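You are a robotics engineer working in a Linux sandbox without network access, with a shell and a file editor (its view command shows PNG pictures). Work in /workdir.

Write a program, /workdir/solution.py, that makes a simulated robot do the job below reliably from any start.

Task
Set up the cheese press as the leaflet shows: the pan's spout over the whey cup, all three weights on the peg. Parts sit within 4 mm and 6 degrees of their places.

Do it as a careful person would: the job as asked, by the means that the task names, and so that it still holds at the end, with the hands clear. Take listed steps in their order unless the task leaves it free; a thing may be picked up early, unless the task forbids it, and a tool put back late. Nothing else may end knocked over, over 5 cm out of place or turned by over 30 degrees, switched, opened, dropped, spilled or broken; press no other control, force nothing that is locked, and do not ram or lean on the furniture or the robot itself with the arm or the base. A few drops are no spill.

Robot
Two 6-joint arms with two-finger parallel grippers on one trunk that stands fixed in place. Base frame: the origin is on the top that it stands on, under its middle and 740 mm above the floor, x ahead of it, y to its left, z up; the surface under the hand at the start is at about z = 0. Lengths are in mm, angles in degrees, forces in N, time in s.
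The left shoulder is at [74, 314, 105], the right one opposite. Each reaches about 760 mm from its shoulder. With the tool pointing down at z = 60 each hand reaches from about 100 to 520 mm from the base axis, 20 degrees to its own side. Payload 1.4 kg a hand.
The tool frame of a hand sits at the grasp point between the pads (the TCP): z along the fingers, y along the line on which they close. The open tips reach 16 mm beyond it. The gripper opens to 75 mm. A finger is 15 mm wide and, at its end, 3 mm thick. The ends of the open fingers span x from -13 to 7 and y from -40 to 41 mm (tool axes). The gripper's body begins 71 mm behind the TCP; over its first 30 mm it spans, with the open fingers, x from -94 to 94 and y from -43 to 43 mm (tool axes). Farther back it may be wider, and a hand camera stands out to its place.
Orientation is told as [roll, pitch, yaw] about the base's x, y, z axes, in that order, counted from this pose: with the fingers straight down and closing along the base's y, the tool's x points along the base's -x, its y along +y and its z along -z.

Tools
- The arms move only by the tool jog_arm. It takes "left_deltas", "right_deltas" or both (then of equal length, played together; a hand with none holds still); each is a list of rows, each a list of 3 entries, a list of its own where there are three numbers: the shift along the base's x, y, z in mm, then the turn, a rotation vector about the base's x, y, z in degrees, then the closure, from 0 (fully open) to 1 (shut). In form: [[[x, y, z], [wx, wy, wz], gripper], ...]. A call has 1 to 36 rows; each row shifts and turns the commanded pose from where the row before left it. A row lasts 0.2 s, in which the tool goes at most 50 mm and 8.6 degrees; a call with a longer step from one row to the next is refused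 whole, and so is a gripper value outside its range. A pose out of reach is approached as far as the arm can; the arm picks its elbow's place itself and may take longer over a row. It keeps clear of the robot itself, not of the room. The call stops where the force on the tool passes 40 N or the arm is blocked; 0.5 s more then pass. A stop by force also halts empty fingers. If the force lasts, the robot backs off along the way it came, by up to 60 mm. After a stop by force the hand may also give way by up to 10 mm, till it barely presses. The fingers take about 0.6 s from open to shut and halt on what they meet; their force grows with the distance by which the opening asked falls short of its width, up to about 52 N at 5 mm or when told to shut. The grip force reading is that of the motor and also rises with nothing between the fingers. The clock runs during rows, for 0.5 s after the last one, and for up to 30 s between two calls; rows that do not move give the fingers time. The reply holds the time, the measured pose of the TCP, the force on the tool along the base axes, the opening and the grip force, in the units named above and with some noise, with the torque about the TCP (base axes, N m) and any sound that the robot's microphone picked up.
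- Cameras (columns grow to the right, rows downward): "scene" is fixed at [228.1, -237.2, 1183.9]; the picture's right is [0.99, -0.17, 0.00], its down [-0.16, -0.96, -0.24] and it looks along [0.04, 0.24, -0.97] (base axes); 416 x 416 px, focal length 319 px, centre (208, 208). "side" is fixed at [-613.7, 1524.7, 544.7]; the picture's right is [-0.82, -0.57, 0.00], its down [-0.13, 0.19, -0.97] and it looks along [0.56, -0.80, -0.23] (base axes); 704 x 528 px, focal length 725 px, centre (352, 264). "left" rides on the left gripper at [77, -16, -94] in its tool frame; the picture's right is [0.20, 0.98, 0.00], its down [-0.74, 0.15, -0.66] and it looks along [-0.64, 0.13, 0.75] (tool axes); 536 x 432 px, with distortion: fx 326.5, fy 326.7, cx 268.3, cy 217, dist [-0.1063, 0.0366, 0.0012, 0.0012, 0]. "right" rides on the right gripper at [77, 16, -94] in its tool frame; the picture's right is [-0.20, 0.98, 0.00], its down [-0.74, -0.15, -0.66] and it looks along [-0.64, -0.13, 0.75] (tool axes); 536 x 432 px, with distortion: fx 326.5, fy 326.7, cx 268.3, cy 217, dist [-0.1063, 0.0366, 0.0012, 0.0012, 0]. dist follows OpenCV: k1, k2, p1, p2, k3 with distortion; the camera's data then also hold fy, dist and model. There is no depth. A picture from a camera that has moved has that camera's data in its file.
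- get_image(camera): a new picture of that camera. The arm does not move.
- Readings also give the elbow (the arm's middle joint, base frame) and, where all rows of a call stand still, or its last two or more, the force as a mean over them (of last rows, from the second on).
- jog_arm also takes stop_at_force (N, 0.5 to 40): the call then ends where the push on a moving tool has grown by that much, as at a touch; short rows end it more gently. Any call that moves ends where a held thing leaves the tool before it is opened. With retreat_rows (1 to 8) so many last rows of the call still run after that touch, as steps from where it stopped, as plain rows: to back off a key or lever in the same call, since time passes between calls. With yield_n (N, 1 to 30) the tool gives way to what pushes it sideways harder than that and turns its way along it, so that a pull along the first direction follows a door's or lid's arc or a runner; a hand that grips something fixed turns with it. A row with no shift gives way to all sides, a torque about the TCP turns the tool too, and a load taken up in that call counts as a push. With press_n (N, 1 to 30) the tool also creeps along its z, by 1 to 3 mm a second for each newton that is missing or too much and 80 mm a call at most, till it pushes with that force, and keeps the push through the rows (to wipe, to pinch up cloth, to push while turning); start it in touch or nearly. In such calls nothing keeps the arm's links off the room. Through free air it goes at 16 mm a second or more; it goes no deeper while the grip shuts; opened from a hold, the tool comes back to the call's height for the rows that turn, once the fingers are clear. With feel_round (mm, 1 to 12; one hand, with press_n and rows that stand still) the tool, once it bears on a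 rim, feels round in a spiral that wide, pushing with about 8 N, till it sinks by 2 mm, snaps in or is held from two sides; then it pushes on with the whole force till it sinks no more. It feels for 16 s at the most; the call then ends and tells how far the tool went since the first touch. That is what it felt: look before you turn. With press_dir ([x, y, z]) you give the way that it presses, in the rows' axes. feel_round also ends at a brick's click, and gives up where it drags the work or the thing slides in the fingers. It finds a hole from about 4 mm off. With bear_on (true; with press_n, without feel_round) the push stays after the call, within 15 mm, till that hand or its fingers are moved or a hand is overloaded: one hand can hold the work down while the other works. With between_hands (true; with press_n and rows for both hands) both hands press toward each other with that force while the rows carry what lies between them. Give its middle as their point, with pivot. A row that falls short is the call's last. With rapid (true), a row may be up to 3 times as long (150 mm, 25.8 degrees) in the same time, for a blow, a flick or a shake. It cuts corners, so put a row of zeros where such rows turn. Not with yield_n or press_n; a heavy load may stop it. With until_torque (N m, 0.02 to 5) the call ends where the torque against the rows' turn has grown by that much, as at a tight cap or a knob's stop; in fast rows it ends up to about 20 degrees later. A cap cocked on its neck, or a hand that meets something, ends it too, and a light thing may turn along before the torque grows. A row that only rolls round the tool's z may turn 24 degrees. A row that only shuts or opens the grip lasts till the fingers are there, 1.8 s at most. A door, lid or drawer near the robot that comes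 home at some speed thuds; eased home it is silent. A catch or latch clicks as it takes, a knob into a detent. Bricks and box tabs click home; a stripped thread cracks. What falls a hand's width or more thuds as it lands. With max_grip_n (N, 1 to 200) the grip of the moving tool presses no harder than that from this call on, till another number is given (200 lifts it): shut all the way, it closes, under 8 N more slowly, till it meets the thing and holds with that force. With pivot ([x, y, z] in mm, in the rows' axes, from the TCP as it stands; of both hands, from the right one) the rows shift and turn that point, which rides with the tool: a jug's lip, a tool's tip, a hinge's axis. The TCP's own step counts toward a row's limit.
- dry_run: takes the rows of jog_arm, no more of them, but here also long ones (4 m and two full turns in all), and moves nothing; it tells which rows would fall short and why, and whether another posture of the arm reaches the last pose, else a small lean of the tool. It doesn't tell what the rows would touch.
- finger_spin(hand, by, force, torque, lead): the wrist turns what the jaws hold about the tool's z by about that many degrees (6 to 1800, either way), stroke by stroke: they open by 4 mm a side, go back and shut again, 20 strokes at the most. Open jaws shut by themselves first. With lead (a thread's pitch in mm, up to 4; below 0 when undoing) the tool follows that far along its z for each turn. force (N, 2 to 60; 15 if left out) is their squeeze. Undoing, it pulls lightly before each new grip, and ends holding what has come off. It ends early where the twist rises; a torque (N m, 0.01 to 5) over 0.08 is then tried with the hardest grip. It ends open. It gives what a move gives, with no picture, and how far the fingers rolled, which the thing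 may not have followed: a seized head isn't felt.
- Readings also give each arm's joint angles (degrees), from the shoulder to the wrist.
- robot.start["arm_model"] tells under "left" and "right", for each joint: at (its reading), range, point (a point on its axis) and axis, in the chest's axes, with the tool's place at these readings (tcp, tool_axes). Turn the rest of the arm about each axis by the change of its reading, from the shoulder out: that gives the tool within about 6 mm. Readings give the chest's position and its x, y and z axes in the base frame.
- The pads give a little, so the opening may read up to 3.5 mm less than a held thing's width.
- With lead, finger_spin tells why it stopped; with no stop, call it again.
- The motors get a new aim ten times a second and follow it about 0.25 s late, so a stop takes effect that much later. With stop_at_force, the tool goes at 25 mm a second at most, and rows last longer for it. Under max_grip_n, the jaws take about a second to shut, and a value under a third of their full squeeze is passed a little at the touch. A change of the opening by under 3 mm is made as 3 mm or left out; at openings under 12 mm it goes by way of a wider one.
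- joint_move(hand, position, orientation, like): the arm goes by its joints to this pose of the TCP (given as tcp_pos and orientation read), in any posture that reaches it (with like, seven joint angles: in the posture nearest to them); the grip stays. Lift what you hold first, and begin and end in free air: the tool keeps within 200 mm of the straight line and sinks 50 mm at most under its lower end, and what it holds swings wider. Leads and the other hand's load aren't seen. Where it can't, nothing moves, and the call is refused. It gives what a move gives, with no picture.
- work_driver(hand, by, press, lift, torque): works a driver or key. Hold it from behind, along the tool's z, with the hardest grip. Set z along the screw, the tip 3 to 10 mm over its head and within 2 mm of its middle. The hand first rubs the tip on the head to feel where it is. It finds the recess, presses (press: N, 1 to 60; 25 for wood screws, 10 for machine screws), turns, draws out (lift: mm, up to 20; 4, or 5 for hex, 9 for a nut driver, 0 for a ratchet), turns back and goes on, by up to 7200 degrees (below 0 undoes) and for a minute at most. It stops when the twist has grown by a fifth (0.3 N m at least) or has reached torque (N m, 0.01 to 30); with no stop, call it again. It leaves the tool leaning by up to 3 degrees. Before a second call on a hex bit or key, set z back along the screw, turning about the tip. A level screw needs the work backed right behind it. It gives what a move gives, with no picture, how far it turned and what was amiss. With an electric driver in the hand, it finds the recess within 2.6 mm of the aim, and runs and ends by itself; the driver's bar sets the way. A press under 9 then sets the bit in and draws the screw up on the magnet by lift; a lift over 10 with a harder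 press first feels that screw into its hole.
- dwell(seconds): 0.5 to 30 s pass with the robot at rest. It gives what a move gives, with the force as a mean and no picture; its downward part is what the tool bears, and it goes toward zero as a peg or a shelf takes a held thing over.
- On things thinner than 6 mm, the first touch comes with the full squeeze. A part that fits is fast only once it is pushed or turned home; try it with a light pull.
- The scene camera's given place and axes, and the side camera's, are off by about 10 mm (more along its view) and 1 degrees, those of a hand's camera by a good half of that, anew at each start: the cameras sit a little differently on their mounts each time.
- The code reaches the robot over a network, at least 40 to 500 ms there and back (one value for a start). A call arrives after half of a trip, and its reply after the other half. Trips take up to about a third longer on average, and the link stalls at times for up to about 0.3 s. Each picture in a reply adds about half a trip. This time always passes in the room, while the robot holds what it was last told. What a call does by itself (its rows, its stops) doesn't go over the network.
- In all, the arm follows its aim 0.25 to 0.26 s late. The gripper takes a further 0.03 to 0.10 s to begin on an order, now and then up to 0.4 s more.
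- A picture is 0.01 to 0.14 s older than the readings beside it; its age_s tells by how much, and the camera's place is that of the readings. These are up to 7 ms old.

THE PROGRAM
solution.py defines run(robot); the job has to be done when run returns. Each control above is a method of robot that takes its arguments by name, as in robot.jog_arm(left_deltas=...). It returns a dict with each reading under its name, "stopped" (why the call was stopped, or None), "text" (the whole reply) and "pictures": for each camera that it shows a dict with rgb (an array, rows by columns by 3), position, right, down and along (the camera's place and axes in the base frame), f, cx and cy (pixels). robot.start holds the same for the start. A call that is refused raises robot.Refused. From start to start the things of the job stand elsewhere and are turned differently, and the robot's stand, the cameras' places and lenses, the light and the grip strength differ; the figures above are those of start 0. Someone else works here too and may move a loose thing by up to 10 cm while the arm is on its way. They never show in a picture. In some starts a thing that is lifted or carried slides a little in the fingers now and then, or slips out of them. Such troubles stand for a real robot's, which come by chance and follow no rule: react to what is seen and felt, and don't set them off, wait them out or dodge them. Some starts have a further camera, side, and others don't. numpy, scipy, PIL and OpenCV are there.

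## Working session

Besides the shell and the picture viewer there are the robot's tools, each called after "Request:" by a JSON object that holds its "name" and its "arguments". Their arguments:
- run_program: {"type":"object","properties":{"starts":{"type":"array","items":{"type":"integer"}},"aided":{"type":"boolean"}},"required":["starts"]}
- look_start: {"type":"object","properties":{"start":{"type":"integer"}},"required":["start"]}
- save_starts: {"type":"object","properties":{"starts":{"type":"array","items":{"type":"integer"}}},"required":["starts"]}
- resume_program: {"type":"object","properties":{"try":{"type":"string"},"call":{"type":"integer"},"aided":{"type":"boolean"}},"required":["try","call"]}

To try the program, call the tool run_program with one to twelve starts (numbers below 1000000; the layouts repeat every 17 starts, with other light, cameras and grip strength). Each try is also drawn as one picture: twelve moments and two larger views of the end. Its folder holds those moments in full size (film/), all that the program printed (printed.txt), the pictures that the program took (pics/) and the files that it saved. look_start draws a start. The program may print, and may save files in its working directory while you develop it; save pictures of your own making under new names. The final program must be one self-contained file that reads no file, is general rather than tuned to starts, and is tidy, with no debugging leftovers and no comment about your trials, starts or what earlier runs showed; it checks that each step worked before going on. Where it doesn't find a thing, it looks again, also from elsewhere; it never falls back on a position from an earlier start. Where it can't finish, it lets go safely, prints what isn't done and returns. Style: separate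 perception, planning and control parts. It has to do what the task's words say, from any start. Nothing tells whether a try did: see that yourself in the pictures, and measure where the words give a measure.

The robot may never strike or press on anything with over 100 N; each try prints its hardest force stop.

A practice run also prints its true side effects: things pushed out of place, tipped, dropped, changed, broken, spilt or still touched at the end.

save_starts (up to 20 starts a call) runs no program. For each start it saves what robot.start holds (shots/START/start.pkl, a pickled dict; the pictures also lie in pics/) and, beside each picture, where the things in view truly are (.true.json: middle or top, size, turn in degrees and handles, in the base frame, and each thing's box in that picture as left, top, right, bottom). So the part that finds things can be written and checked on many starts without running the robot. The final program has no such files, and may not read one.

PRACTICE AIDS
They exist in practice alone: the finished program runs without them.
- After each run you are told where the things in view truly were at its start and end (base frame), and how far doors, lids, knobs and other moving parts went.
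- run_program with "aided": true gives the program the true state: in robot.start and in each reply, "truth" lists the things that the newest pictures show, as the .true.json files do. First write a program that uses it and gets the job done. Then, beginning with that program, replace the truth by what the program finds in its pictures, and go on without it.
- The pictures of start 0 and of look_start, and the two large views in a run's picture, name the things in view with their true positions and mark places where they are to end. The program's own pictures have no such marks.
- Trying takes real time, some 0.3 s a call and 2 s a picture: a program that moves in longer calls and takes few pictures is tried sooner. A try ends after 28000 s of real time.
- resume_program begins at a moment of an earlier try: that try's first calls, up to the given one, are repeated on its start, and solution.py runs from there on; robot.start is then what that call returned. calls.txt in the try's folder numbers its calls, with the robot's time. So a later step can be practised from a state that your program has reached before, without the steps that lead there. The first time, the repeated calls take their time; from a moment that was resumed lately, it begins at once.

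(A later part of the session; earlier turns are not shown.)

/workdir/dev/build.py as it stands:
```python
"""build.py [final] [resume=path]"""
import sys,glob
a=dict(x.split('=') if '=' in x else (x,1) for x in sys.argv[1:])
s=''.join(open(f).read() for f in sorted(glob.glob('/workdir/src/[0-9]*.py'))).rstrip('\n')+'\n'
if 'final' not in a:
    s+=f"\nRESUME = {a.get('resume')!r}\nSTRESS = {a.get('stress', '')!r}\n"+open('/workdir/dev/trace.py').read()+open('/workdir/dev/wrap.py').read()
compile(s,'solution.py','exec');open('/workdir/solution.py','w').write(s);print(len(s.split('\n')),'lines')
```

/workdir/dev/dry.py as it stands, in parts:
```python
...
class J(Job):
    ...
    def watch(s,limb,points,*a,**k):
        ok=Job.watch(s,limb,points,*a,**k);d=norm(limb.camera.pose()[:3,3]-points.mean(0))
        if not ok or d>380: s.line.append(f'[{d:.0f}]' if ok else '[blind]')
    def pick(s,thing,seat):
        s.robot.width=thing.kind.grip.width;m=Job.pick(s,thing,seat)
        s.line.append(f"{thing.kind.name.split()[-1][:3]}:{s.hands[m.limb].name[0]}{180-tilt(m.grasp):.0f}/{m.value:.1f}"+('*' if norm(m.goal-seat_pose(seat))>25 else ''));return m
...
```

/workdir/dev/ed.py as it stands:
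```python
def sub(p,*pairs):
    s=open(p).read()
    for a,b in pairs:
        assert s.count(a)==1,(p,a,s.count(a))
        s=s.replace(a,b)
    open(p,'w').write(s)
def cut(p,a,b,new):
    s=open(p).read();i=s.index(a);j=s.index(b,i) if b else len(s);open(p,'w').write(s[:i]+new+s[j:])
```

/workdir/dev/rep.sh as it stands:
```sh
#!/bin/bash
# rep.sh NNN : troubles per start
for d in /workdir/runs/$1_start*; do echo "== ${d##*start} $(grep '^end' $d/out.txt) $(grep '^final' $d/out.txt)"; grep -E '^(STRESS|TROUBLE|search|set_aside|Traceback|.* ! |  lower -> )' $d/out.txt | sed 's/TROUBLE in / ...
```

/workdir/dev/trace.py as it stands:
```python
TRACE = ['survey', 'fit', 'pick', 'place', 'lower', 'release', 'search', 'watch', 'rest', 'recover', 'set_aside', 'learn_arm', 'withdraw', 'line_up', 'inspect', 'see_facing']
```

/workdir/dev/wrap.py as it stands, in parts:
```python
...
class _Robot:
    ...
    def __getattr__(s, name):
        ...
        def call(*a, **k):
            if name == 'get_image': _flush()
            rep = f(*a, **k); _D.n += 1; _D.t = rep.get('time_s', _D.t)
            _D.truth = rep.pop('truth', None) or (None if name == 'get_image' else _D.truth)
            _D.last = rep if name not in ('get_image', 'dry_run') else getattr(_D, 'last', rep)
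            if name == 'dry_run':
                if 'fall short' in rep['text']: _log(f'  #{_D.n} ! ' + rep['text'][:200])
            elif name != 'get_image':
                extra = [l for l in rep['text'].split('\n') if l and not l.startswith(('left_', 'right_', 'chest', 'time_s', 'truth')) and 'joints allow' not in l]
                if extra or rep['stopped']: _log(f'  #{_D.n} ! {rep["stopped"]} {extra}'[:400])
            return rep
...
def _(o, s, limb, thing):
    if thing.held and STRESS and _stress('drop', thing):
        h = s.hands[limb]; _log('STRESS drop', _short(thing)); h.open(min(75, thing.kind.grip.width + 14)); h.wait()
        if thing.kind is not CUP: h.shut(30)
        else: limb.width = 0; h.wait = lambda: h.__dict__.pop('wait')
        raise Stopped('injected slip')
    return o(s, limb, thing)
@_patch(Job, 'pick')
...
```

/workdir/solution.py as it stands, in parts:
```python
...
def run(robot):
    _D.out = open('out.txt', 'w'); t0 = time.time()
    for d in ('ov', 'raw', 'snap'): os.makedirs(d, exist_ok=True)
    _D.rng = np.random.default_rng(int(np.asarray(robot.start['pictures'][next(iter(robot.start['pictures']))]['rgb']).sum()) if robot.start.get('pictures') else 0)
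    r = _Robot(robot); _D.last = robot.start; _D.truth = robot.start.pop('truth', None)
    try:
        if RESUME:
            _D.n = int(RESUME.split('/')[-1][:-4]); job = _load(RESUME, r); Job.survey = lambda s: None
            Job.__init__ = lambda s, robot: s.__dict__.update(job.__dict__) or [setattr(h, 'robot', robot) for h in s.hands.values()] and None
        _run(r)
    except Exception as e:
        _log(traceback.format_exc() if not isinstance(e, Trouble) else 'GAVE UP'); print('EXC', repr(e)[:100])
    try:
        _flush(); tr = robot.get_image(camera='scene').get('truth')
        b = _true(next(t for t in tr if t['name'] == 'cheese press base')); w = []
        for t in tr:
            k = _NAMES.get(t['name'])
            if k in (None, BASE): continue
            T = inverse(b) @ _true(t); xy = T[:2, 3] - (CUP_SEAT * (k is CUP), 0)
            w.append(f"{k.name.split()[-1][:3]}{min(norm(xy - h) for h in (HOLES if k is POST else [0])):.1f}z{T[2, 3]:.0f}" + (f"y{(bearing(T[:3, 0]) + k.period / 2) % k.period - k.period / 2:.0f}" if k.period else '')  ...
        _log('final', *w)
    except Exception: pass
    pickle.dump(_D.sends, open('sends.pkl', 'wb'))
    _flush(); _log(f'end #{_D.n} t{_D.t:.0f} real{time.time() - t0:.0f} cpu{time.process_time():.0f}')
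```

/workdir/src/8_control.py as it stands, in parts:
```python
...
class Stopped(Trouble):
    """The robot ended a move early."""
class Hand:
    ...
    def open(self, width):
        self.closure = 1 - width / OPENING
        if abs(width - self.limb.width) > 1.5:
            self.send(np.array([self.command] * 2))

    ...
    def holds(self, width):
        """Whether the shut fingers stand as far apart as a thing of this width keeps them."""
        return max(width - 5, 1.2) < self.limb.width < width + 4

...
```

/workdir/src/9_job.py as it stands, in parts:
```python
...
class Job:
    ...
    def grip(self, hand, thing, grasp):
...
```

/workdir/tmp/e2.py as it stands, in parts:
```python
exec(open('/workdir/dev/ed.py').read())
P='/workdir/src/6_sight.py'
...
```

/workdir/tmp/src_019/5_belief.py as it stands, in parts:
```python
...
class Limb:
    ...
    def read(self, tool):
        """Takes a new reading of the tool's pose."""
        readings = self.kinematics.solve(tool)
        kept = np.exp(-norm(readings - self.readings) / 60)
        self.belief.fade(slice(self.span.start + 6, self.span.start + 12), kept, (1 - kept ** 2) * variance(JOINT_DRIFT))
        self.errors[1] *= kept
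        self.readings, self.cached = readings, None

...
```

```bash
cd /workdir && python3 - <<'E'
exec(open('/workdir/dev/ed.py').read())
sub('dev/dry.py',("""else '[blind]')
""","""else '[blind]')
        return ok
"""))
sub('dev/wrap.py',("and 'joints allow' not in l]","and 'joints allow' not in l and 'stops so far' not in l and not l.startswith('stopped in row')]"),
("""        raise Stopped('injected slip')
""","""        if not h.holds(thing.kind.grip.width): raise Stopped('injected slip')
"""))
sub('dev/trace.py',("'see_facing']","'see_facing', 'view', 'follow_fall']"))
E
(python3 dev/dry.py 0 2 4 6 8 10 12 14 16 > tmp/d1.txt 2>&1 &) ; timeout 570 python3 dev/dry.py 17 1 3 5 7 9 11 13 15 > tmp/d2.txt 2>&1; cat tmp/d1.txt tmp/d2.txt | cut -c1-330
```

```text
0 cpu54 sim533 calls219 cup:r0/0.6* [386] cup:l0/2.3 pan:r20/1.7 mou:r30/2.4 fol:r40/2.2 blo:r40/1.6 pos:l30/2.2 pos:l40/2.2 pos:l50/2.2 pos:l40/2.2 [381] pla:l40/2.3 wei:l40/1.6 wei:l45/1.5 wei:l40/0.3
2 cpu35 sim483 calls201 cup:r20/2.0 pan:r30/1.3 mou:r30/2.4 fol:r40/2.3 blo:r40/1.5 pos:l40/2.2 pos:l40/2.2 pos:l50/2.2 pos:l40/2.3 pla:l40/2.2 wei:l40/1.7 wei:l40/2.0 wei:l40/1.6
4 cpu31 sim503 calls204 cup:r20/2.2 [447] pan:r30/1.3 mou:r40/2.3 fol:r40/2.3 blo:r40/1.6 pos:l40/2.2 pos:l30/2.2 pos:l40/2.2 pos:l40/2.3 [384] pla:l40/2.2 wei:l40/1.7 wei:l40/1.9 wei:l40/1.6
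6 cpu37 sim500 calls205 cup:r20/1.9 pan:l30/1.4 mou:r30/2.4 fol:r40/2.3 blo:r40/1.6 pos:l30/2.2 pos:l40/2.2 pos:l50/2.2 pos:l40/2.3 pla:l40/2.3 wei:l40/1.5 wei:l40/1.8 wei:l40/1.6
8 cpu38 sim525 calls217 cup:r0/0.4* cup:l0/2.1 pan:r30/1.5 mou:r40/2.3 fol:r40/2.1 blo:r40/1.3 pos:l40/2.2 pos:l50/2.2 pos:l50/2.3 pos:l50/2.3 pla:l40/1.8 wei:l40/1.7 wei:l40/2.0 wei:l40/1.8
10 cpu35 sim509 calls203 cup:r20/2.1 [385] pan:r30/1.2 [398] mou:r40/2.3 fol:r40/2.3 blo:r40/1.6 pos:l40/2.2 pos:l40/2.2 [445] pos:l50/2.2 pos:l40/2.3 pla:l40/2.3 wei:l45/1.6 wei:l45/1.8 wei:l40/1.4
12 cpu34 sim489 calls199 cup:r20/2.2 [392] pan:r20/1.6 mou:r30/2.4 fol:r40/2.3 blo:r40/1.6 pos:l30/2.2 pos:l40/2.2 pos:l50/2.2 pos:l40/2.3 [390] pla:l40/2.2 wei:l40/1.6 wei:l40/2.0 wei:l40/1.3
14 cpu31 sim485 calls200 cup:r30/2.0 pan:r40/1.3 [421] mou:r40/2.3 [388] fol:r50/1.9 blo:r50/1.3 pos:l40/2.2 pos:l40/2.2 [431] pos:l50/2.2 pos:l40/2.3 pla:l40/2.3 wei:l45/1.0 wei:l40/2.0 wei:l40/1.8
16 cpu33 sim513 calls205 cup:r20/2.3 [385] pan:l20/1.6 mou:r30/2.4 fol:r40/2.2 blo:r40/1.4 pos:l30/2.2 pos:l40/2.2 pos:l50/2.2 pos:l40/2.3 pla:l40/1.9 wei:l40/1.7 wei:l40/1.8 wei:l45/1.0 [408]
17 cpu62 sim521 calls216 cup:r10/0.6* cup:l10/2.3 pan:r20/1.7 mou:r30/2.4 fol:r40/2.2 blo:r40/1.5 pos:l30/2.2 pos:l40/2.2 pos:l50/2.2 pos:l40/2.1 pla:l40/2.3 wei:l45/1.5 wei:l45/1.5 wei:l40/-0.0
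1 cpu31 sim473 calls200 cup:r20/2.2 [390] pan:l20/1.7 mou:r40/2.3 fol:r40/2.2 blo:r40/1.4 pos:l40/2.2 pos:l40/2.2 pos:l50/2.2 pos:l40/2.3 pla:l40/2.2 [418] wei:l40/1.7 wei:l40/2.0 wei:l40/1.9
3 cpu44 sim596 calls248 cup:r10/0.4* cup:l20/2.1 pan:l20/1.5 mou:r10/0.8* [390] mou:l10/2.5 fol:r50/1.4 blo:r10/-0.0* blo:l30/1.7 pos:l40/2.2 pos:l50/2.2 pos:l50/2.3 pos:l40/2.3 pla:l40/2.0 [386] wei:l40/1.6 wei:l40/2.0 wei:l40/1.7
5 cpu38 sim516 calls216 cup:r0/0.5* cup:l20/2.2 pan:r40/1.4 mou:r40/2.2 fol:r50/1.9 blo:r50/1.2 pos:l40/2.2 pos:l40/2.2 pos:l50/2.2 pos:l50/2.3 [391] pla:l40/2.2 wei:l40/1.7 wei:l40/2.0 wei:l40/1.4
7 cpu47 sim497 calls202 cup:r10/1.9 [395] pan:r20/1.6 mou:r20/2.4 fol:r30/2.3 blo:r30/1.7 pos:l30/2.2 pos:l30/2.2 pos:l40/2.2 pos:l30/2.3 pla:l40/2.2 wei:l40/1.4 wei:l40/1.8 wei:l40/1.9
9 cpu34 sim516 calls207 cup:r20/2.2 [403] pan:r40/0.4 mou:r40/2.2 fol:r50/2.0 blo:r50/1.3 pos:l40/2.2 pos:l40/2.2 [453] pos:l50/2.3 pos:l50/2.2 pla:l40/2.3 wei:l40/1.7 wei:l40/2.0 wei:l40/1.8
11 cpu33 sim503 calls204 cup:r30/1.7 pan:l40/1.0 [491] mou:r30/2.4 fol:r40/2.2 blo:r40/1.6 pos:l40/2.2 pos:l40/2.2 pos:l50/2.2 pos:l40/2.3 pla:l40/2.2 wei:l40/1.7 wei:l40/2.0 wei:l40/1.8
13 cpu35 sim498 calls203 cup:r20/2.2 [389] pan:r20/1.8 mou:r30/2.4 fol:r40/2.3 blo:r40/1.5 pos:l30/2.2 pos:l40/2.2 pos:l50/2.2 pos:l40/2.3 [398] pla:l40/2.2 wei:l40/1.7 wei:l40/2.0 wei:l40/1.9
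15 cpu35 sim490 calls202 cup:r20/2.2 [424] pan:r20/1.6 mou:r30/2.4 fol:r40/2.2 blo:r40/1.5 pos:l30/2.2 pos:l40/2.2 pos:l50/2.2 pos:l40/2.3 pla:l40/2.1 wei:l40/1.6 wei:l40/1.8 wei:l40/1.7
```

```bash
cd /workdir && python3 dev/build.py resume=/workdir/runs/019_start204/snap/818.pkl && python3 - <<'E'
s=open('/workdir/solution.py').read()
s=s.replace("Job.survey = lambda s: None\n","Job.survey = lambda s: None\n            job.world.suspects=[];job.world.vacated=[(t.home[:3,3],t.shape.half[1]) for t in job.done if t.home is not None and t.home[2,3]>6.5]\n")
open('/workdir/solution.py','w').write(s)
E
```

```text
2400 lines
```

Request:
{"name": "resume_program", "arguments": {"try": "019_start204", "call": 818, "aided": true}}

```text
start 204: the program ran to its end; ended at 1003 s after 114 calls; force stops 0; side effects: none; picture: runs/020_start204/film.png
truly, at the start (base frame, mm): cheese press base middle [297.0, 138.0, 27.0], turned -8.0 degrees; guide post middle [504.0, 553.0, 101.0], turned -90.0 degrees; guide post middle [504.0, 498.0, 101.0], turned -90.0 degrees; guide post middle [504.0, 443.0, 101.0], turned -90.0 degrees; guide post middle [504.0, 388.0, 101.0], turned -90.0 degrees; whey cup middle [231.0, -482.0, 28.0], turned -23.0 degrees; drip pan middle [267.0, -210.0, 18.0], turned -114.0 degrees; filled cheese mould middle [429.0, -242.0, 48.0], turned -159.0 degrees; round follower middle [430.0, -395.0, 27.0], turned -90.0 degrees; pusher block middle [322.0, -391.0, 31.0], turned 161.0 degrees; pressing plate middle [329.0, 472.0, 61.0], turned -90.0 degrees; iron weight middle [226.0, 312.0, 18.0], turned 40.0 degrees; iron weight middle [313.0, 291.0, 21.0], turned -180.0 degrees; iron weight middle [469.0, 316.0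, 21.0], turned -90.0 degrees; right press board middle [345.0, -365.0, 4.0], turned -90.0 degrees; left press board middle [389.0, 427.0, 17.0], turned -90.0 degrees
truly, at the end (base frame, mm): cheese press base middle [297.0, 138.0, 27.0], turned -8.0 degrees; guide post middle [198.0, 214.0, 113.0], turned -138.0 degrees; guide post middle [181.0, 92.0, 113.0], turned -168.0 degrees; guide post middle [340.0, 195.0, 113.0], turned -128.0 degrees; guide post middle [325.0, 72.0, 113.0], turned -137.0 degrees; whey cup middle [389.0, 126.0, 26.0], turned 139.0 degrees; drip pan middle [288.0, 139.0, 60.0], turned -9.0 degrees; filled cheese mould middle [261.0, 145.0, 96.0], turned -101.0 degrees; round follower middle [262.0, 146.0, 129.0], turned 5.0 degrees; pusher block middle [261.0, 147.0, 145.0], turned -88.0 degrees; pressing plate middle [260.0, 143.0, 220.0], turned 172.0 degrees; iron weight middle [260.0, 144.0, 247.0], turned -33.0 degrees; iron weight middle [260.0, 145.0, 221.0], turned -169.0 degrees; iron weight middle [261.0, 143.0, 195.0], turned -99.0 degrees; right press board middle [345.0, -365.0, 4.0], turned -90.0 degrees; left press board middle [389.0, 427.0, 17.0], turned -90.0 degrees
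The cheese press is set up.
```

```bash
cd /workdir && grep -E '^(TROUBLE|  move|set_aside|final)' runs/020_start204/out.txt | cut -c1-160; python3 dev/build.py && cp -r src tmp/src_021
```

```text
  move left goal [345.  466.2   9.5] value 0.34 lean 0 grasp [ 0.  0. 21.] held [-1.1 -0.3 20.6]
  move left goal [269.  140.6 234.1] value 2.08 lean 45 grasp [ 0.  0. 21.] held [-1.3 -0.7 20.4]
final pos0.5z20 pos0.3z20 pos1.0z20 pos1.5z20 cup1.6z6 pan1.0z50y-1 mou1.9z56 fol3.1z110 blo3.9z122 pla0.9z168y0 wei1.3z234 wei2.1z208 wei0.2z182
2400 lines
```

Request:
{"name": "run_program", "arguments": {"starts": [216,217,218,219,220,221,222,223,224,225,226,227], "aided": true}}

```text
start 216: the program ran to its end; ended at 150 s after 75 calls; force stops 0; side effects: none; picture: runs/021_start216/film.png
truly, at the start (base frame, mm): cheese press base middle [349.0, 71.0, 27.0], turned -111.0 degrees; guide post middle [505.0, 550.0, 101.0], turned -90.0 degrees; guide post middle [505.0, 495.0, 101.0], turned -90.0 degrees; guide post middle [505.0, 440.0, 101.0], turned -90.0 degrees; guide post middle [505.0, 385.0, 101.0], turned -90.0 degrees; whey cup middle [261.0, -525.0, 26.0], turned -12.0 degrees; drip pan middle [225.0, -317.0, 18.0], turned 95.0 degrees; filled cheese mould middle [390.0, -271.0, 48.0], turned -172.0 degrees; round follower middle [430.0, -395.0, 27.0], turned -90.0 degrees; pusher block middle [373.0, -499.0, 31.0], turned -168.0 degrees; pressing plate middle [389.0, 452.0, 61.0], turned -90.0 degrees; iron weight middle [235.0, 320.0, 20.0], turned -89.0 degrees; iron weight middle [369.0, 301.0, 21.0], turned -127.0 degrees; iron weight middle [470.0, 313.0, 21.0], turned -90.0 degrees; right press board middle [345.0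, -365.0, 4.0], turned -90.0 degrees; left press board middle [390.0, 425.0, 17.0], turned -90.0 degrees
truly, at the end (base frame, mm): cheese press base middle [349.0, 71.0, 27.0], turned -111.0 degrees; guide post middle [505.0, 550.0, 101.0], turned -90.0 degrees; guide post middle [505.0, 495.0, 101.0], turned -90.0 degrees; guide post middle [505.0, 440.0, 101.0], turned -90.0 degrees; guide post middle [505.0, 385.0, 101.0], turned -90.0 degrees; whey cup middle [261.0, -525.0, 26.0], turned -12.0 degrees; drip pan middle [225.0, -317.0, 18.0], turned 95.0 degrees; filled cheese mould middle [390.0, -271.0, 48.0], turned -172.0 degrees; round follower middle [430.0, -395.0, 27.0], turned -90.0 degrees; pusher block middle [373.0, -499.0, 31.0], turned -168.0 degrees; pressing plate middle [389.0, 452.0, 61.0], turned -90.0 degrees; iron weight middle [235.0, 320.0, 20.0], turned -89.0 degrees; iron weight middle [369.0, 301.0, 21.0], turned -127.0 degrees; iron weight middle [470.0, 313.0, 21.0], turned -90.0 degrees; right press board middle [345.0, -365.0, 4.0], turned -90.0 degrees; left press board middle [390.0, 425.0, 17.0], turned -90.0 degrees
Stopped: the weight was not found.
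Not in place: all parts

start 217: the program ran to its end; ended at 918 s after 823 calls; force stops 0; side effects: none; picture: runs/021_start217/film.png
truly, at the start (base frame, mm): cheese press base middle [317.0, 67.0, 27.0], turned -101.0 degrees; guide post middle [505.0, 550.0, 101.0], turned -90.0 degrees; guide post middle [505.0, 495.0, 101.0], turned -90.0 degrees; guide post middle [505.0, 440.0, 101.0], turned -90.0 degrees; guide post middle [505.0, 385.0, 101.0], turned -90.0 degrees; whey cup middle [418.0, -497.0, 28.0], turned 165.0 degrees; drip pan middle [218.0, -287.0, 18.0], turned -109.0 degrees; filled cheese mould middle [401.0, -276.0, 48.0], turned -94.0 degrees; round follower middle [408.0, -376.0, 27.0], turned -99.0 degrees; pusher block middle [232.0, -496.0, 31.0], turned 20.0 degrees; pressing plate middle [274.0, 469.0, 61.0], turned 20.0 degrees; iron weight middle [290.0, 313.0, 21.0], turned -90.0 degrees; iron weight middle [446.0, 419.0, 21.0], turned 174.0 degrees; iron weight middle [470.0, 313.0, 21.0], turned -90.0 degrees; right press board middle [321.0, -356.0, 4.0], turned -94.0 degrees; left press board middle [390.0, 425.0, 17.0], turned -90.0 degrees
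truly, at the end (base frame, mm): cheese press base middle [317.0, 67.0, 27.0], turned -101.0 degrees; guide post middle [276.0, 185.0, 113.0], turned -146.0 degrees; guide post middle [250.0, 44.0, 113.0], turned -176.0 degrees; guide post middle [398.0, 162.0, 113.0], turned -130.0 degrees; guide post middle [372.0, 21.0, 113.0], turned -141.0 degrees; whey cup middle [299.0, -23.0, 26.0], turned -102.0 degrees; drip pan middle [319.0, 77.0, 60.0], turned -101.0 degrees; filled cheese mould middle [324.0, 103.0, 96.0], turned -43.0 degrees; round follower middle [322.0, 102.0, 129.0], turned -35.0 degrees; pusher block middle [322.0, 102.0, 145.0], turned 148.0 degrees; pressing plate middle [323.0, 103.0, 220.0], turned -100.0 degrees; iron weight middle [324.0, 103.0, 247.0], turned -89.0 degrees; iron weight middle [323.0, 103.0, 221.0], turned 118.0 degrees; iron weight middle [324.0, 102.0, 195.0], turned -132.0 degrees; right press board middle [321.0, -356.0, 4.0], turned -94.0 degrees; left press board middle [390.0, 425.0, 17.0], turned -90.0 degrees
The cheese press is set up.

start 218: the program ran to its end; ended at 1002 s after 762 calls; force stops 0; side effects: none; picture: runs/021_start218/film.png
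truly, at the start (base frame, mm): cheese press base middle [342.0, 150.0, 27.0], turned -170.0 degrees; guide post middle [505.0, 550.0, 101.0], turned -90.0 degrees; guide post middle [505.0, 495.0, 101.0], turned -90.0 degrees; guide post middle [505.0, 440.0, 101.0], turned -90.0 degrees; guide post middle [505.0, 385.0, 101.0], turned -90.0 degrees; whey cup middle [207.0, -502.0, 28.0], turned 177.0 degrees; drip pan middle [268.0, -363.0, 18.0], turned 89.0 degrees; filled cheese mould middle [408.0, -274.0, 48.0], turned 6.0 degrees; round follower middle [417.0, -470.0, 27.0], turned 109.0 degrees; pusher block middle [305.0, -521.0, 31.0], turned -121.0 degrees; pressing plate middle [330.0, 470.0, 61.0], turned -90.0 degrees; iron weight middle [452.0, 399.0, 21.0], turned -2.0 degrees; iron weight middle [258.0, 320.0, 21.0], turned -39.0 degrees; iron weight middle [470.0, 313.0, 21.0], turned -90.0 degrees; right press board middle [329.0, -385.0, 4.0], turned -92.0 degrees; left press board middle [390.0, 425.0, 17.0], turned -90.0 degrees
truly, at the end (base frame, mm): cheese press base middle [342.0, 150.0, 27.0], turned -170.0 degrees; guide post middle [297.0, 205.0, 113.0], turned -145.0 degrees; guide post middle [319.0, 83.0, 113.0], turned -159.0 degrees; guide post middle [438.0, 231.0, 113.0], turned -119.0 degrees; guide post middle [460.0, 109.0, 113.0], turned -125.0 degrees; whey cup middle [252.0, 134.0, 26.0], turned -96.0 degrees; drip pan middle [351.0, 154.0, 60.0], turned -170.0 degrees; filled cheese mould middle [377.0, 157.0, 96.0], turned 71.0 degrees; round follower middle [378.0, 158.0, 129.0], turned -174.0 degrees; pusher block middle [378.0, 159.0, 145.0], turned -20.0 degrees; pressing plate middle [378.0, 157.0, 220.0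], turned -170.0 degrees; iron weight middle [378.0, 156.0, 221.0], turned -36.0 degrees; iron weight middle [377.0, 158.0, 247.0], turned -103.0 degrees; iron weight middle [379.0, 157.0, 195.0], turned -50.0 degrees; right press board middle [329.0, -385.0, 4.0], turned -92.0 degrees; left press board middle [390.0, 425.0, 17.0], turned -90.0 degrees
The cheese press is set up.

start 219: the program ran to its end; ended at 925 s after 766 calls; force stops 0; side effects: none; picture: runs/021_start219/film.png
truly, at the start (base frame, mm): cheese press base middle [326.0, 71.0, 27.0], turned -103.0 degrees; guide post middle [505.0, 550.0, 101.0], turned -90.0 degrees; guide post middle [505.0, 495.0, 101.0], turned -90.0 degrees; guide post middle [505.0, 440.0, 101.0], turned -90.0 degrees; guide post middle [505.0, 385.0, 101.0], turned -90.0 degrees; whey cup middle [293.0, -474.0, 28.0], turned 20.0 degrees; drip pan middle [257.0, -218.0, 18.0], turned 116.0 degrees; filled cheese mould middle [420.0, -280.0, 48.0], turned -90.0 degrees; round follower middle [432.0, -494.0, 27.0], turned 61.0 degrees; pusher block middle [293.0, -392.0, 31.0], turned -70.0 degrees; pressing plate middle [330.0, 470.0, 61.0], turned -90.0 degrees; iron weight middle [260.0, 307.0, 21.0], turned 122.0 degrees; iron weight middle [385.0, 297.0, 21.0], turned -98.0 degrees; iron weight middle [470.0, 313.0, 21.0], turned -90.0 degrees; right press board middle [345.0, -365.0, 4.0], turned -90.0 degrees; left press board middle [390.0, 425.0, 17.0], turned -90.0 degrees
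truly, at the end (base frame, mm): cheese press base middle [326.0, 71.0, 27.0], turned -103.0 degrees; guide post middle [290.0, 190.0, 113.0], turned -149.0 degrees; guide post middle [258.0, 50.0, 113.0], turned -173.0 degrees; guide post middle [410.0, 163.0, 113.0], turned -133.0 degrees; guide post middle [378.0, 22.0, 113.0], turned -143.0 degrees; whey cup middle [304.0, -18.0, 26.0], turned 138.0 degrees; drip pan middle [327.0, 79.0, 60.0], turned -103.0 degrees; filled cheese mould middle [335.0, 106.0, 96.0], turned -33.0 degrees; round follower middle [334.0, 107.0, 129.0], turned 169.0 degrees; pusher block middle [335.0, 107.0, 145.0], turned 32.0 degrees; pressing plate middle [335.0, 106.0, 220.0], turned -103.0 degrees; iron weight middle [335.0, 107.0, 247.0], turned 46.0 degrees; iron weight middle [336.0, 106.0, 221.0], turned -145.0 degrees; iron weight middle [335.0, 107.0, 195.0], turned -99.0 degrees; right press board middle [345.0, -365.0, 4.0], turned -90.0 degrees; left press board middle [390.0, 425.0, 17.0], turned -90.0 degrees
The cheese press is set up.

start 220: the program ran to its end; ended at 882 s after 736 calls; force stops 0; side effects: none; picture: runs/021_start220/film.png
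truly, at the start (base frame, mm): cheese press base middle [246.0, 102.0, 27.0], turned -122.0 degrees; guide post middle [505.0, 550.0, 101.0], turned -90.0 degrees; guide post middle [505.0, 495.0, 101.0], turned -90.0 degrees; guide post middle [505.0, 440.0, 101.0], turned -90.0 degrees; guide post middle [505.0, 385.0, 101.0], turned -90.0 degrees; whey cup middle [268.0, -490.0, 28.0], turned 81.0 degrees; drip pan middle [257.0, -214.0, 18.0], turned -61.0 degrees; filled cheese mould middle [411.0, -234.0, 48.0], turned -178.0 degrees; round follower middle [448.0, -485.0, 27.0], turned -173.0 degrees; pusher block middle [183.0, -462.0, 28.0], turned 26.0 degrees; pressing plate middle [286.0, 470.0, 61.0], turned -156.0 degrees; iron weight middle [290.0, 313.0, 21.0], turned -90.0 degrees; iron weight middle [380.0, 313.0, 21.0], turned -90.0 degrees; iron weight middle [469.0, 289.0, 21.0], turned -140.0 degrees; right press board middle [345.0, -365.0, 4.0], turned -90.0 degrees; left press board middle [390.0, 425.0, 17.0], turned -90.0 degrees
truly, at the end (base frame, mm): cheese press base middle [246.0, 102.0, 27.0], turned -122.0 degrees; guide post middle [252.0, 227.0, 113.0], turned -133.0 degrees; guide post middle [175.0, 106.0, 113.0], turned -178.0 degrees; guide post middle [357.0, 160.0, 113.0], turned -133.0 degrees; guide post middle [280.0, 39.0, 113.0], turned -148.0 degrees; whey cup middle [197.0, 24.0, 26.0], turned -173.0 degrees; drip pan middle [252.0, 111.0, 60.0], turned -122.0 degrees; filled cheese mould middle [268.0, 134.0, 96.0], turned -118.0 degrees; round follower middle [266.0, 133.0, 129.0], turned -96.0 degrees; pusher block middle [266.0, 132.0, 145.0], turned -145.0 degrees; pressing plate middle [266.0, 134.0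, 220.0], turned 58.0 degrees; iron weight middle [266.0, 133.0, 247.0], turned -74.0 degrees; iron weight middle [265.0, 134.0, 221.0], turned -90.0 degrees; iron weight middle [266.0, 133.0, 195.0], turned -180.0 degrees; right press board middle [345.0, -365.0, 4.0], turned -90.0 degrees; left press board middle [390.0, 425.0, 17.0], turned -90.0 degrees
The cheese press is set up.

start 221: the program ran to its end; ended at 1150 s after 860 calls; force stops 0; side effects: none; picture: runs/021_start221/film.png
truly, at the start (base frame, mm): cheese press base middle [297.0, 138.0, 27.0], turned -8.0 degrees; guide post middle [504.0, 553.0, 101.0], turned -90.0 degrees; guide post middle [504.0, 498.0, 101.0], turned -90.0 degrees; guide post middle [504.0, 443.0, 101.0], turned -90.0 degrees; guide post middle [504.0, 388.0, 101.0], turned -90.0 degrees; whey cup middle [231.0, -482.0, 28.0], turned -23.0 degrees; drip pan middle [267.0, -210.0, 18.0], turned -114.0 degrees; filled cheese mould middle [429.0, -242.0, 48.0], turned -159.0 degrees; round follower middle [430.0, -395.0, 27.0], turned -90.0 degrees; pusher block middle [322.0, -391.0, 31.0], turned 161.0 degrees; pressing plate middle [329.0, 472.0, 61.0], turned -90.0 degrees; iron weight middle [226.0, 312.0, 18.0], turned 40.0 degrees; iron weight middle [313.0, 291.0, 21.0], turned -180.0 degrees; iron weight middle [469.0, 316.0, 21.0], turned -90.0 degrees; right press board middle [345.0, -365.0, 4.0], turned -90.0 degrees; left press board middle [389.0, 427.0, 17.0], turned -90.0 degrees
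truly, at the end (base frame, mm): cheese press base middle [297.0, 138.0, 27.0], turned -8.0 degrees; guide post middle [198.0, 214.0, 113.0], turned -132.0 degrees; guide post middle [182.0, 91.0, 113.0], turned -167.0 degrees; guide post middle [340.0, 195.0, 113.0], turned -127.0 degrees; guide post middle [325.0, 72.0, 113.0], turned -137.0 degrees; whey cup middle [389.0, 126.0, 26.0], turned 132.0 degrees; drip pan middle [287.0, 138.0, 60.0], turned -8.0 degrees; filled cheese mould middle [261.0, 143.0, 96.0], turned -98.0 degrees; round follower middle [260.0, 144.0, 129.0], turned 6.0 degrees; pusher block middle [259.0, 143.0, 145.0], turned -133.0 degrees; pressing plate middle [262.0, 142.0, 220.0], turned 172.0 degrees; iron weight middle [261.0, 143.0, 247.0], turned -25.0 degrees; iron weight middle [261.0, 142.0, 221.0], turned -170.0 degrees; iron weight middle [261.0, 142.0, 195.0], turned -99.0 degrees; right press board middle [345.0, -365.0, 4.0], turned -90.0 degrees; left press board middle [389.0, 427.0, 17.0], turned -90.0 degrees
The cheese press is set up.

start 222: the program ran to its end; ended at 1158 s after 797 calls; force stops 0; side effects: none; picture: runs/021_start222/film.png
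truly, at the start (base frame, mm): cheese press base middle [395.0, 76.0, 27.0], turned -97.0 degrees; guide post middle [505.0, 550.0, 101.0], turned -90.0 degrees; guide post middle [505.0, 495.0, 101.0], turned -90.0 degrees; guide post middle [505.0, 440.0, 101.0], turned -90.0 degrees; guide post middle [505.0, 385.0, 101.0], turned -90.0 degrees; whey cup middle [210.0, -462.0, 28.0], turned -7.0 degrees; drip pan middle [248.0, -215.0, 18.0], turned -56.0 degrees; filled cheese mould middle [420.0, -280.0, 48.0], turned -90.0 degrees; round follower middle [430.0, -395.0, 27.0], turned -90.0 degrees; pusher block middle [440.0, -530.0, 28.0], turned -143.0 degrees; pressing plate middle [303.0, 447.0, 61.0], turned 3.0 degrees; iron weight middle [290.0, 313.0, 21.0], turned -90.0 degrees; iron weight middle [380.0, 313.0, 21.0], turned -90.0 degrees; iron weight middle [470.0, 313.0, 21.0], turned -90.0 degrees; right press board middle [345.0, -365.0, 4.0], turned -90.0 degrees; left press board middle [390.0, 425.0, 17.0], turned -90.0 degrees
truly, at the end (base frame, mm): cheese press base middle [395.0, 76.0, 27.0], turned -97.0 degrees; guide post middle [346.0, 191.0, 113.0], turned -142.0 degrees; guide post middle [329.0, 48.0, 113.0], turned -152.0 degrees; guide post middle [470.0, 176.0, 113.0], turned -127.0 degrees; guide post middle [452.0, 33.0, 113.0], turned -137.0 degrees; whey cup middle [384.0, -14.0, 26.0], turned 136.0 degrees; drip pan middle [395.0, 84.0, 60.0], turned -98.0 degrees; filled cheese mould middle [399.0, 112.0, 96.0], turned -47.0 degrees; round follower middle [399.0, 110.0, 129.0], turned -32.0 degrees; pusher block middle [400.0, 110.0, 145.0], turned -52.0 degrees; pressing plate middle [399.0, 112.0, 220.0], turned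 -97.0 degrees; iron weight middle [398.0, 113.0, 247.0], turned -152.0 degrees; iron weight middle [400.0, 112.0, 221.0], turned -137.0 degrees; iron weight middle [400.0, 111.0, 195.0], turned -137.0 degrees; right press board middle [345.0, -365.0, 4.0], turned -90.0 degrees; left press board middle [390.0, 425.0, 17.0], turned -90.0 degrees
The cheese press is set up.

start 223: the program ran to its end; ended at 970 s after 813 calls; force stops 0; side effects: none; picture: runs/021_start223/film.png
truly, at the start (base frame, mm): cheese press base middle [333.0, 94.0, 27.0], turned 176.0 degrees; guide post middle [503.0, 552.0, 101.0], turned -89.0 degrees; guide post middle [504.0, 497.0, 101.0], turned -89.0 degrees; guide post middle [505.0, 442.0, 101.0], turned -89.0 degrees; guide post middle [506.0, 387.0, 101.0], turned -89.0 degrees; whey cup middle [295.0, -484.0, 28.0], turned -174.0 degrees; drip pan middle [238.0, -339.0, 18.0], turned 61.0 degrees; filled cheese mould middle [402.0, -284.0, 48.0], turned -86.0 degrees; round follower middle [419.0, -398.0, 27.0], turned -86.0 degrees; pusher block middle [180.0, -511.0, 28.0], turned -109.0 degrees; pressing plate middle [357.0, 476.0, 61.0], turned -86.0 degrees; iron weight middle [250.0, 316.0, 21.0], turned -59.0 degrees; iron weight middle [388.0, 294.0, 21.0], turned -21.0 degrees; iron weight middle [472.0, 314.0, 21.0], turned -89.0 degrees; right press board middle [333.0, -374.0, 4.0], turned -86.0 degrees; left press board middle [390.0, 425.0, 17.0], turned -89.0 degrees
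truly, at the end (base frame, mm): cheese press base middle [333.0, 94.0, 27.0], turned 176.0 degrees; guide post middle [302.0, 159.0, 113.0], turned -150.0 degrees; guide post middle [293.0, 35.0, 113.0], turned -159.0 degrees; guide post middle [445.0, 149.0, 113.0], turned -134.0 degrees; guide post middle [436.0, 25.0, 113.0], turned -129.0 degrees; whey cup middle [242.0, 101.0, 26.0], turned -136.0 degrees; drip pan middle [342.0, 95.0, 60.0], turned 176.0 degrees; filled cheese mould middle [370.0, 92.0, 96.0], turned -58.0 degrees; round follower middle [368.0, 91.0, 129.0], turned -24.0 degrees; pusher block middle [367.0, 91.0, 145.0], turned 30.0 degrees; pressing plate middle [369.0, 92.0, 220.0], turned 176.0 degrees; iron weight middle [368.0, 92.0, 247.0], turned -160.0 degrees; iron weight middle [370.0, 91.0, 221.0], turned -69.0 degrees; iron weight middle [369.0, 92.0, 195.0], turned -102.0 degrees; right press board middle [333.0, -374.0, 4.0], turned -86.0 degrees; left press board middle [390.0, 425.0, 17.0], turned -89.0 degrees
The cheese press is set up.

start 224: the program ran to its end; ended at 1007 s after 865 calls; force stops 0; side effects: none; picture: runs/021_start224/film.png
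truly, at the start (base frame, mm): cheese press base middle [330.0, 217.0, 27.0], turned -171.0 degrees; guide post middle [482.0, 638.0, 101.0], turned -90.0 degrees; guide post middle [481.0, 583.0, 101.0], turned -90.0 degrees; guide post middle [481.0, 528.0, 101.0], turned -90.0 degrees; guide post middle [481.0, 473.0, 101.0], turned -90.0 degrees; whey cup middle [182.0, -383.0, 25.0], turned -25.0 degrees; drip pan middle [207.0, -218.0, 18.0], turned -106.0 degrees; filled cheese mould middle [432.0, -182.0, 48.0], turned -174.0 degrees; round follower middle [430.0, -295.0, 27.0], turned -90.0 degrees; pusher block middle [408.0, -389.0, 31.0], turned -171.0 degrees; pressing plate middle [327.0, 574.0, 61.0], turned 5.0 degrees; iron weight middle [265.0, 402.0, 21.0], turned -90.0 degrees; iron weight middle [355.0, 402.0, 21.0], turned -90.0 degrees; iron weight middle [445.0, 401.0, 21.0], turned -90.0 degrees; right press board middle [345.0, -265.0, 4.0], turned -90.0 degrees; left press board middle [366.0, 514.0, 17.0], turned -90.0 degrees
truly, at the end (base frame, mm): cheese press base middle [330.0, 217.0, 27.0], turned -171.0 degrees; guide post middle [285.0, 272.0, 113.0], turned -135.0 degrees; guide post middle [305.0, 149.0, 113.0], turned -176.0 degrees; guide post middle [427.0, 295.0, 113.0], turned -111.0 degrees; guide post middle [447.0, 173.0, 113.0], turned -145.0 degrees; whey cup middle [240.0, 202.0, 26.0], turned -150.0 degrees; drip pan middle [339.0, 218.0, 60.0], turned -170.0 degrees; filled cheese mould middle [366.0, 223.0, 96.0], turned -148.0 degrees; round follower middle [365.0, 223.0, 129.0], turned -30.0 degrees; pusher block middle [364.0, 222.0, 145.0], turned -105.0 degrees; pressing plate middle [367.0, 221.0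, 220.0], turned 9.0 degrees; iron weight middle [366.0, 222.0, 247.0], turned -95.0 degrees; iron weight middle [367.0, 222.0, 221.0], turned -125.0 degrees; iron weight middle [368.0, 222.0, 195.0], turned -115.0 degrees; right press board middle [345.0, -265.0, 4.0], turned -90.0 degrees; left press board middle [366.0, 514.0, 17.0], turned -90.0 degrees
The cheese press is set up.

start 225: the program ran to its end; ended at 936 s after 796 calls; force stops 0; side effects: none; picture: runs/021_start225/film.png
truly, at the start (base frame, mm): cheese press base middle [363.0, 83.0, 27.0], turned -95.0 degrees; guide post middle [482.0, 548.0, 101.0], turned -87.0 degrees; guide post middle [485.0, 493.0, 101.0], turned -87.0 degrees; guide post middle [488.0, 438.0, 101.0], turned -87.0 degrees; guide post middle [490.0, 383.0, 101.0], turned -87.0 degrees; whey cup middle [255.0, -470.0, 28.0], turned -90.0 degrees; drip pan middle [237.0, -329.0, 18.0], turned 84.0 degrees; filled cheese mould middle [420.0, -280.0, 48.0], turned -90.0 degrees; round follower middle [430.0, -395.0, 27.0], turned -90.0 degrees; pusher block middle [377.0, -512.0, 31.0], turned 82.0 degrees; pressing plate middle [344.0, 465.0, 61.0], turned 12.0 degrees; iron weight middle [279.0, 301.0, 21.0], turned -87.0 degrees; iron weight middle [359.0, 320.0, 21.0], turned 87.0 degrees; iron weight middle [459.0, 309.0, 21.0], turned -87.0 degrees; right press board middle [345.0, -365.0, 4.0], turned -90.0 degrees; left press board middle [373.0, 417.0, 17.0], turned -87.0 degrees
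truly, at the end (base frame, mm): cheese press base middle [363.0, 83.0, 27.0], turned -95.0 degrees; guide post middle [312.0, 197.0, 113.0], turned -143.0 degrees; guide post middle [298.0, 54.0, 113.0], turned -146.0 degrees; guide post middle [435.0, 185.0, 113.0], turned -122.0 degrees; guide post middle [421.0, 42.0, 113.0], turned -136.0 degrees; whey cup middle [354.0, -8.0, 26.0], turned 43.0 degrees; drip pan middle [363.0, 93.0, 60.0], turned -95.0 degrees; filled cheese mould middle [367.0, 121.0, 96.0], turned -41.0 degrees; round follower middle [366.0, 120.0, 129.0], turned -19.0 degrees; pusher block middle [366.0, 120.0, 145.0], turned -175.0 degrees; pressing plate middle [366.0, 119.0, 220.0], turned -96.0 degrees; iron weight middle [365.0, 119.0, 247.0], turned -85.0 degrees; iron weight middle [365.0, 120.0, 221.0], turned 65.0 degrees; iron weight middle [366.0, 120.0, 195.0], turned -129.0 degrees; right press board middle [345.0, -365.0, 4.0], turned -90.0 degrees; left press board middle [373.0, 417.0, 17.0], turned -87.0 degrees
The cheese press is set up.

start 226: the program ran to its end; ended at 1049 s after 882 calls; force stops 0; side effects: none; picture: runs/021_start226/film.png
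truly, at the start (base frame, mm): cheese press base middle [350.0, 171.0, 27.0], turned 159.0 degrees; guide post middle [511.0, 607.0, 101.0], turned -92.0 degrees; guide post middle [509.0, 552.0, 101.0], turned -92.0 degrees; guide post middle [508.0, 497.0, 101.0], turned -92.0 degrees; guide post middle [506.0, 442.0, 101.0], turned -92.0 degrees; whey cup middle [317.0, -440.0, 28.0], turned -160.0 degrees; drip pan middle [231.0, -260.0, 18.0], turned 131.0 degrees; filled cheese mould middle [409.0, -183.0, 48.0], turned -147.0 degrees; round follower middle [430.0, -345.0, 27.0], turned -90.0 degrees; pusher block middle [465.0, -451.0, 31.0], turned -91.0 degrees; pressing plate middle [334.0, 532.0, 61.0], turned -92.0 degrees; iron weight middle [232.0, 371.0, 20.0], turned -60.0 degrees; iron weight middle [368.0, 357.0, 21.0], turned -1.0 degrees; iron weight middle [447.0, 355.0, 21.0], turned -12.0 degrees; right press board middle [345.0, -315.0, 4.0], turned -90.0 degrees; left press board middle [392.0, 485.0, 17.0], turned -92.0 degrees
truly, at the end (base frame, mm): cheese press base middle [350.0, 171.0, 27.0], turned 159.0 degrees; guide post middle [340.0, 241.0, 113.0], turned -132.0 degrees; guide post middle [295.0, 126.0, 113.0], turned -165.0 degrees; guide post middle [473.0, 189.0, 113.0], turned -145.0 degrees; guide post middle [429.0, 74.0, 113.0], turned -141.0 degrees; whey cup middle [264.0, 203.0, 26.0], turned -12.0 degrees; drip pan middle [359.0, 166.0, 60.0], turned 159.0 degrees; filled cheese mould middle [384.0, 157.0, 96.0], turned -123.0 degrees; round follower middle [386.0, 158.0, 129.0], turned -37.0 degrees; pusher block middle [386.0, 158.0, 145.0], turned -28.0 degrees; pressing plate middle [384.0, 158.0, 220.0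], turned 159.0 degrees; iron weight middle [384.0, 158.0, 247.0], turned -50.0 degrees; iron weight middle [385.0, 157.0, 221.0], turned -49.0 degrees; iron weight middle [385.0, 158.0, 195.0], turned -43.0 degrees; right press board middle [345.0, -315.0, 4.0], turned -90.0 degrees; left press board middle [392.0, 485.0, 17.0], turned -92.0 degrees
The cheese press is set up.

start 227: the program ran to its end; ended at 822 s after 781 calls; force stops 0; side effects: none; picture: runs/021_start227/film.png
truly, at the start (base frame, mm): cheese press base middle [246.0, 127.0, 27.0], turned -172.0 degrees; guide post middle [500.0, 552.0, 101.0], turned -89.0 degrees; guide post middle [501.0, 497.0, 101.0], turned -89.0 degrees; guide post middle [502.0, 442.0, 101.0], turned -89.0 degrees; guide post middle [502.0, 387.0, 101.0], turned -89.0 degrees; whey cup middle [325.0, -268.0, 28.0], turned -14.0 degrees; drip pan middle [186.0, -210.0, 17.0], turned 97.0 degrees; filled cheese mould middle [294.0, -400.0, 48.0], turned -95.0 degrees; round follower middle [428.0, -405.0, 27.0], turned -90.0 degrees; pusher block middle [431.0, -488.0, 31.0], turned 83.0 degrees; pressing plate middle [307.0, 466.0, 61.0], turned 95.0 degrees; iron weight middle [257.0, 295.0, 21.0], turned -63.0 degrees; iron weight middle [356.0, 303.0, 21.0], turned -1.0 degrees; iron weight middle [441.0, 295.0, 21.0], turned -66.0 degrees; right press board middle [343.0, -375.0, 4.0], turned -90.0 degrees; left press board middle [387.0, 426.0, 17.0], turned -89.0 degrees
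truly, at the end (base frame, mm): cheese press base middle [246.0, 127.0, 27.0], turned -172.0 degrees; guide post middle [203.0, 184.0, 113.0], turned -153.0 degrees; guide post middle [220.0, 61.0, 113.0], turned -167.0 degrees; guide post middle [345.0, 202.0, 113.0], turned -126.0 degrees; guide post middle [362.0, 80.0, 113.0], turned -137.0 degrees; whey cup middle [155.0, 116.0, 26.0], turned -17.0 degrees; drip pan middle [254.0, 127.0, 60.0], turned -172.0 degrees; filled cheese mould middle [281.0, 132.0, 96.0], turned -11.0 degrees; round follower middle [282.0, 132.0, 129.0], turned -7.0 degrees; pusher block middle [281.0, 131.0, 145.0], turned 176.0 degrees; pressing plate middle [282.0, 132.0, 220.0], turned 8.0 degrees; iron weight middle [281.0, 133.0, 247.0], turned -46.0 degrees; iron weight middle [281.0, 132.0, 221.0], turned 1.0 degrees; iron weight middle [282.0, 131.0, 195.0], turned -38.0 degrees; right press board middle [343.0, -375.0, 4.0], turned -90.0 degrees; left press board middle [387.0, 426.0, 17.0], turned -89.0 degrees
The cheese press is set up.
```

```bash
cd /workdir; W=150 dev/rep.sh 021 | cut -c1-230; grep -E 'find|search' runs/021_start216/out.txt | cut -c1-100 | head -30
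```

```text
== 216 end #74 t150 real241 cpu26 final pos396.2z8 pos347.7z8 pos295.9z8 pos242.3z8 cup513.6z6t17 pan468.3z8y-154 mou377.1z8 fol504.7z8 blo604.2z8 pla348.0z8y21 wei249.7z7t17 wei196.0z8 wei234.3z8
      1 search wei #29 t71
      1 search: NotFound('the weight was not found') @['search']
== 217 end #822 t918 real1790 cpu177 final pos0.9z20 pos0.6z20 pos0.6z20 pos1.1z20 cup0.6z6 pan0.2z50y0 mou0.2z56 fol2.1z110 blo2.1z122 pla1.0z168y1 wei0.2z234 wei1.0z208 wei0.8z182
      1 pick: Stopped('the left arm stopped: stopped in row 6 (left hand): the held thing left the tool; the commanded pose is now the measured one') @['pick'
      1 search wei #654 t742
== 218 end #761 t1002 real1928 cpu195 final pos0.7z20 pos1.2z20 pos1.1z20 pos1.3z20 cup0.2z6 pan2.4z50y0 mou1.2z56 fol1.7z110 blo2.7z122 pla0.7z168y0 wei0.3z208 wei1.9z234 wei1.2z182
      1   lower -> False
== 219 end #765 t924 real1849 cpu181 final pos0.7z20 pos0.5z20 pos0.8z20 pos0.6z20 cup1.4z6 pan2.1z50y0 mou1.0z56 fol0.5z110 blo0.9z122 pla1.0z168y0 wei0.9z234 wei1.9z208 wei0.9z182
== 220 end #735 t881 real1782 cpu167 final pos1.1z20 pos1.3z20 pos1.5z20 pos0.2z20 cup0.7z6 pan0.9z50y0 mou2.9z56 fol0.7z110 blo1.2z122 pla1.2z168y0 wei0.7z234 wei1.1z208 wei0.7z182
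== 221 end #859 t1150 real2182 cpu290 final pos0.5z20 pos1.3z20 pos1.0z20 pos1.5z20 cup1.6z6 pan1.4z50y0 mou0.2z56 fol1.3z110 blo1.9z122 pla1.6z168y0 wei0.2z234 wei1.1z208 wei1.1z182
== 222 end #796 t1157 real2127 cpu178 final pos0.7z20 pos0.3z20 pos0.3z20 pos0.3z20 cup0.8z6 pan2.1z50y-1 mou0.5z56 fol2.3z110 blo2.3z122 pla0.5z168y0 wei1.6z234 wei0.6z208 wei1.3z182
== 223 end #812 t970 real1864 cpu180 final pos0.7z20 pos0.5z20 pos0.9z20 pos1.0z20 cup0.7z6 pan2.0z50y0 mou0.8z56 fol1.5z110 blo2.5z122 pla0.7z168y0 wei1.5z234 wei0.7z208 wei0.7z182
== 224 end #864 t1006 real1945 cpu194 final pos0.7z20 pos1.3z20 pos0.5z20 pos0.3z20 cup0.8z6 pan1.0z50y1 mou0.3z56 fol1.1z110 blo2.2z122 pla2.0z168y0 wei0.7z234 wei1.2z208 wei2.1z182
== 225 end #795 t936 real1822 cpu183 final pos1.4z20 pos1.0z20 pos1.0z20 pos0.7z20 cup1.0z6 pan0.9z50y0 mou1.8z56 fol0.7z110 blo0.7z122 pla0.4z168y-1 wei1.2z234 wei1.3z208 wei0.7z182
      1 pick: Missing('the drip pan was not in sight') @['pick', 'expect']
      1 search pan #72 t123
== 226 end #881 t1048 real1985 cpu205 final pos1.1z20 pos0.4z20 pos1.1z20 pos0.2z20 cup1.0z6 pan1.5z50y0 mou0.9z56 fol1.9z110 blo1.9z122 pla0.1z168y0 wei0.1z234 wei1.3z208 wei0.9z182
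      1 pick: Stopped('the left arm stopped: stopped in row 7 (left hand): the held thing left the tool; the commanded pose is now the measured one') @['pick'
      1 search wei #796 t941
== 227 end #780 t822 real1688 cpu164 final pos1.0z20 pos0.6z20 pos1.5z20 pos0.7z20 cup1.8z6 pan2.4z50y0 mou1.1z56 fol0.2z110 blo1.6z122 pla0.2z168y0 wei1.5z234 wei1.1z208 wei1.1z182
  #5 find bas True [365.   82.2   0. ] [3,-23,0|0/0]
  #5 find pla True [394.2 432.7   7.8] [5,-19,-1|0/0]
  #5 find mou True [ 392.  -289.2    7.1] [3,-18,-1|2/0]
  #5 find pan True [ 224.4 -359.9    7.3] [-2,-16,-1|3/0]
  #5 find fol True [ 429.  -412.5    6.9] [-1,-17,-2|1/0]
  #5 find cup True [ 257.8 -539.3    6.9] [-3,-20,0|15/17]
  #5 find pos True [511.2 536.4   8. ] 
  #5 find blo True [ 373.4 -513.7    7. ] [1,-15,-2|1/0]
  #5 find wei True [474.8 299.2   7.1] [5,-14,-1|1/0]
  #5 find wei True [373.3 287.3   7.1] [5,-14,-1|1/0]
  #5 find wei False [ 110. -376.    7.] [-125,-696,0|0/17]
search wei #29 t71
  #34 find wei False [158. 376.   7.] [-77,56,0|0/17]
  #37 find wei False [  90. -394.    7.] [-145,-714,0|0/17]
  #40 find wei False [ 166. -332.    7.] [-69,-652,0|0/17]
  #43 find wei False [ 366. -234.    7.] [-3,-535,-1|0/0]
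  #46 find wei False [ 70. 256.   7.] [-165,-64,0|0/17]
  #49 find wei False [ 70. 242.   7.] [-165,-78,0|0/17]
  #52 find wei False [ 70. 242.   7.] [-165,-78,0|0/17]
  #55 find wei False [ 486. -558.    7.] [117,-859,-1|0/0]
  #58 find wei False [ 498. -452.    7.] [129,-753,-1|0/0]
  #61 find wei False [502. -26.   7.] [32,-339,-1|0/0]
  #64 find wei False [502. -26.   7.] [32,-339,-1|0/0]
  #67 find wei False [510. 290.   7.] [40,-23,-1|0/0]
  #70 find wei False [510. 290.   7.] [40,-23,-1|0/0]
TROUBLE in search: NotFound('the weight was not found') @['search']
```

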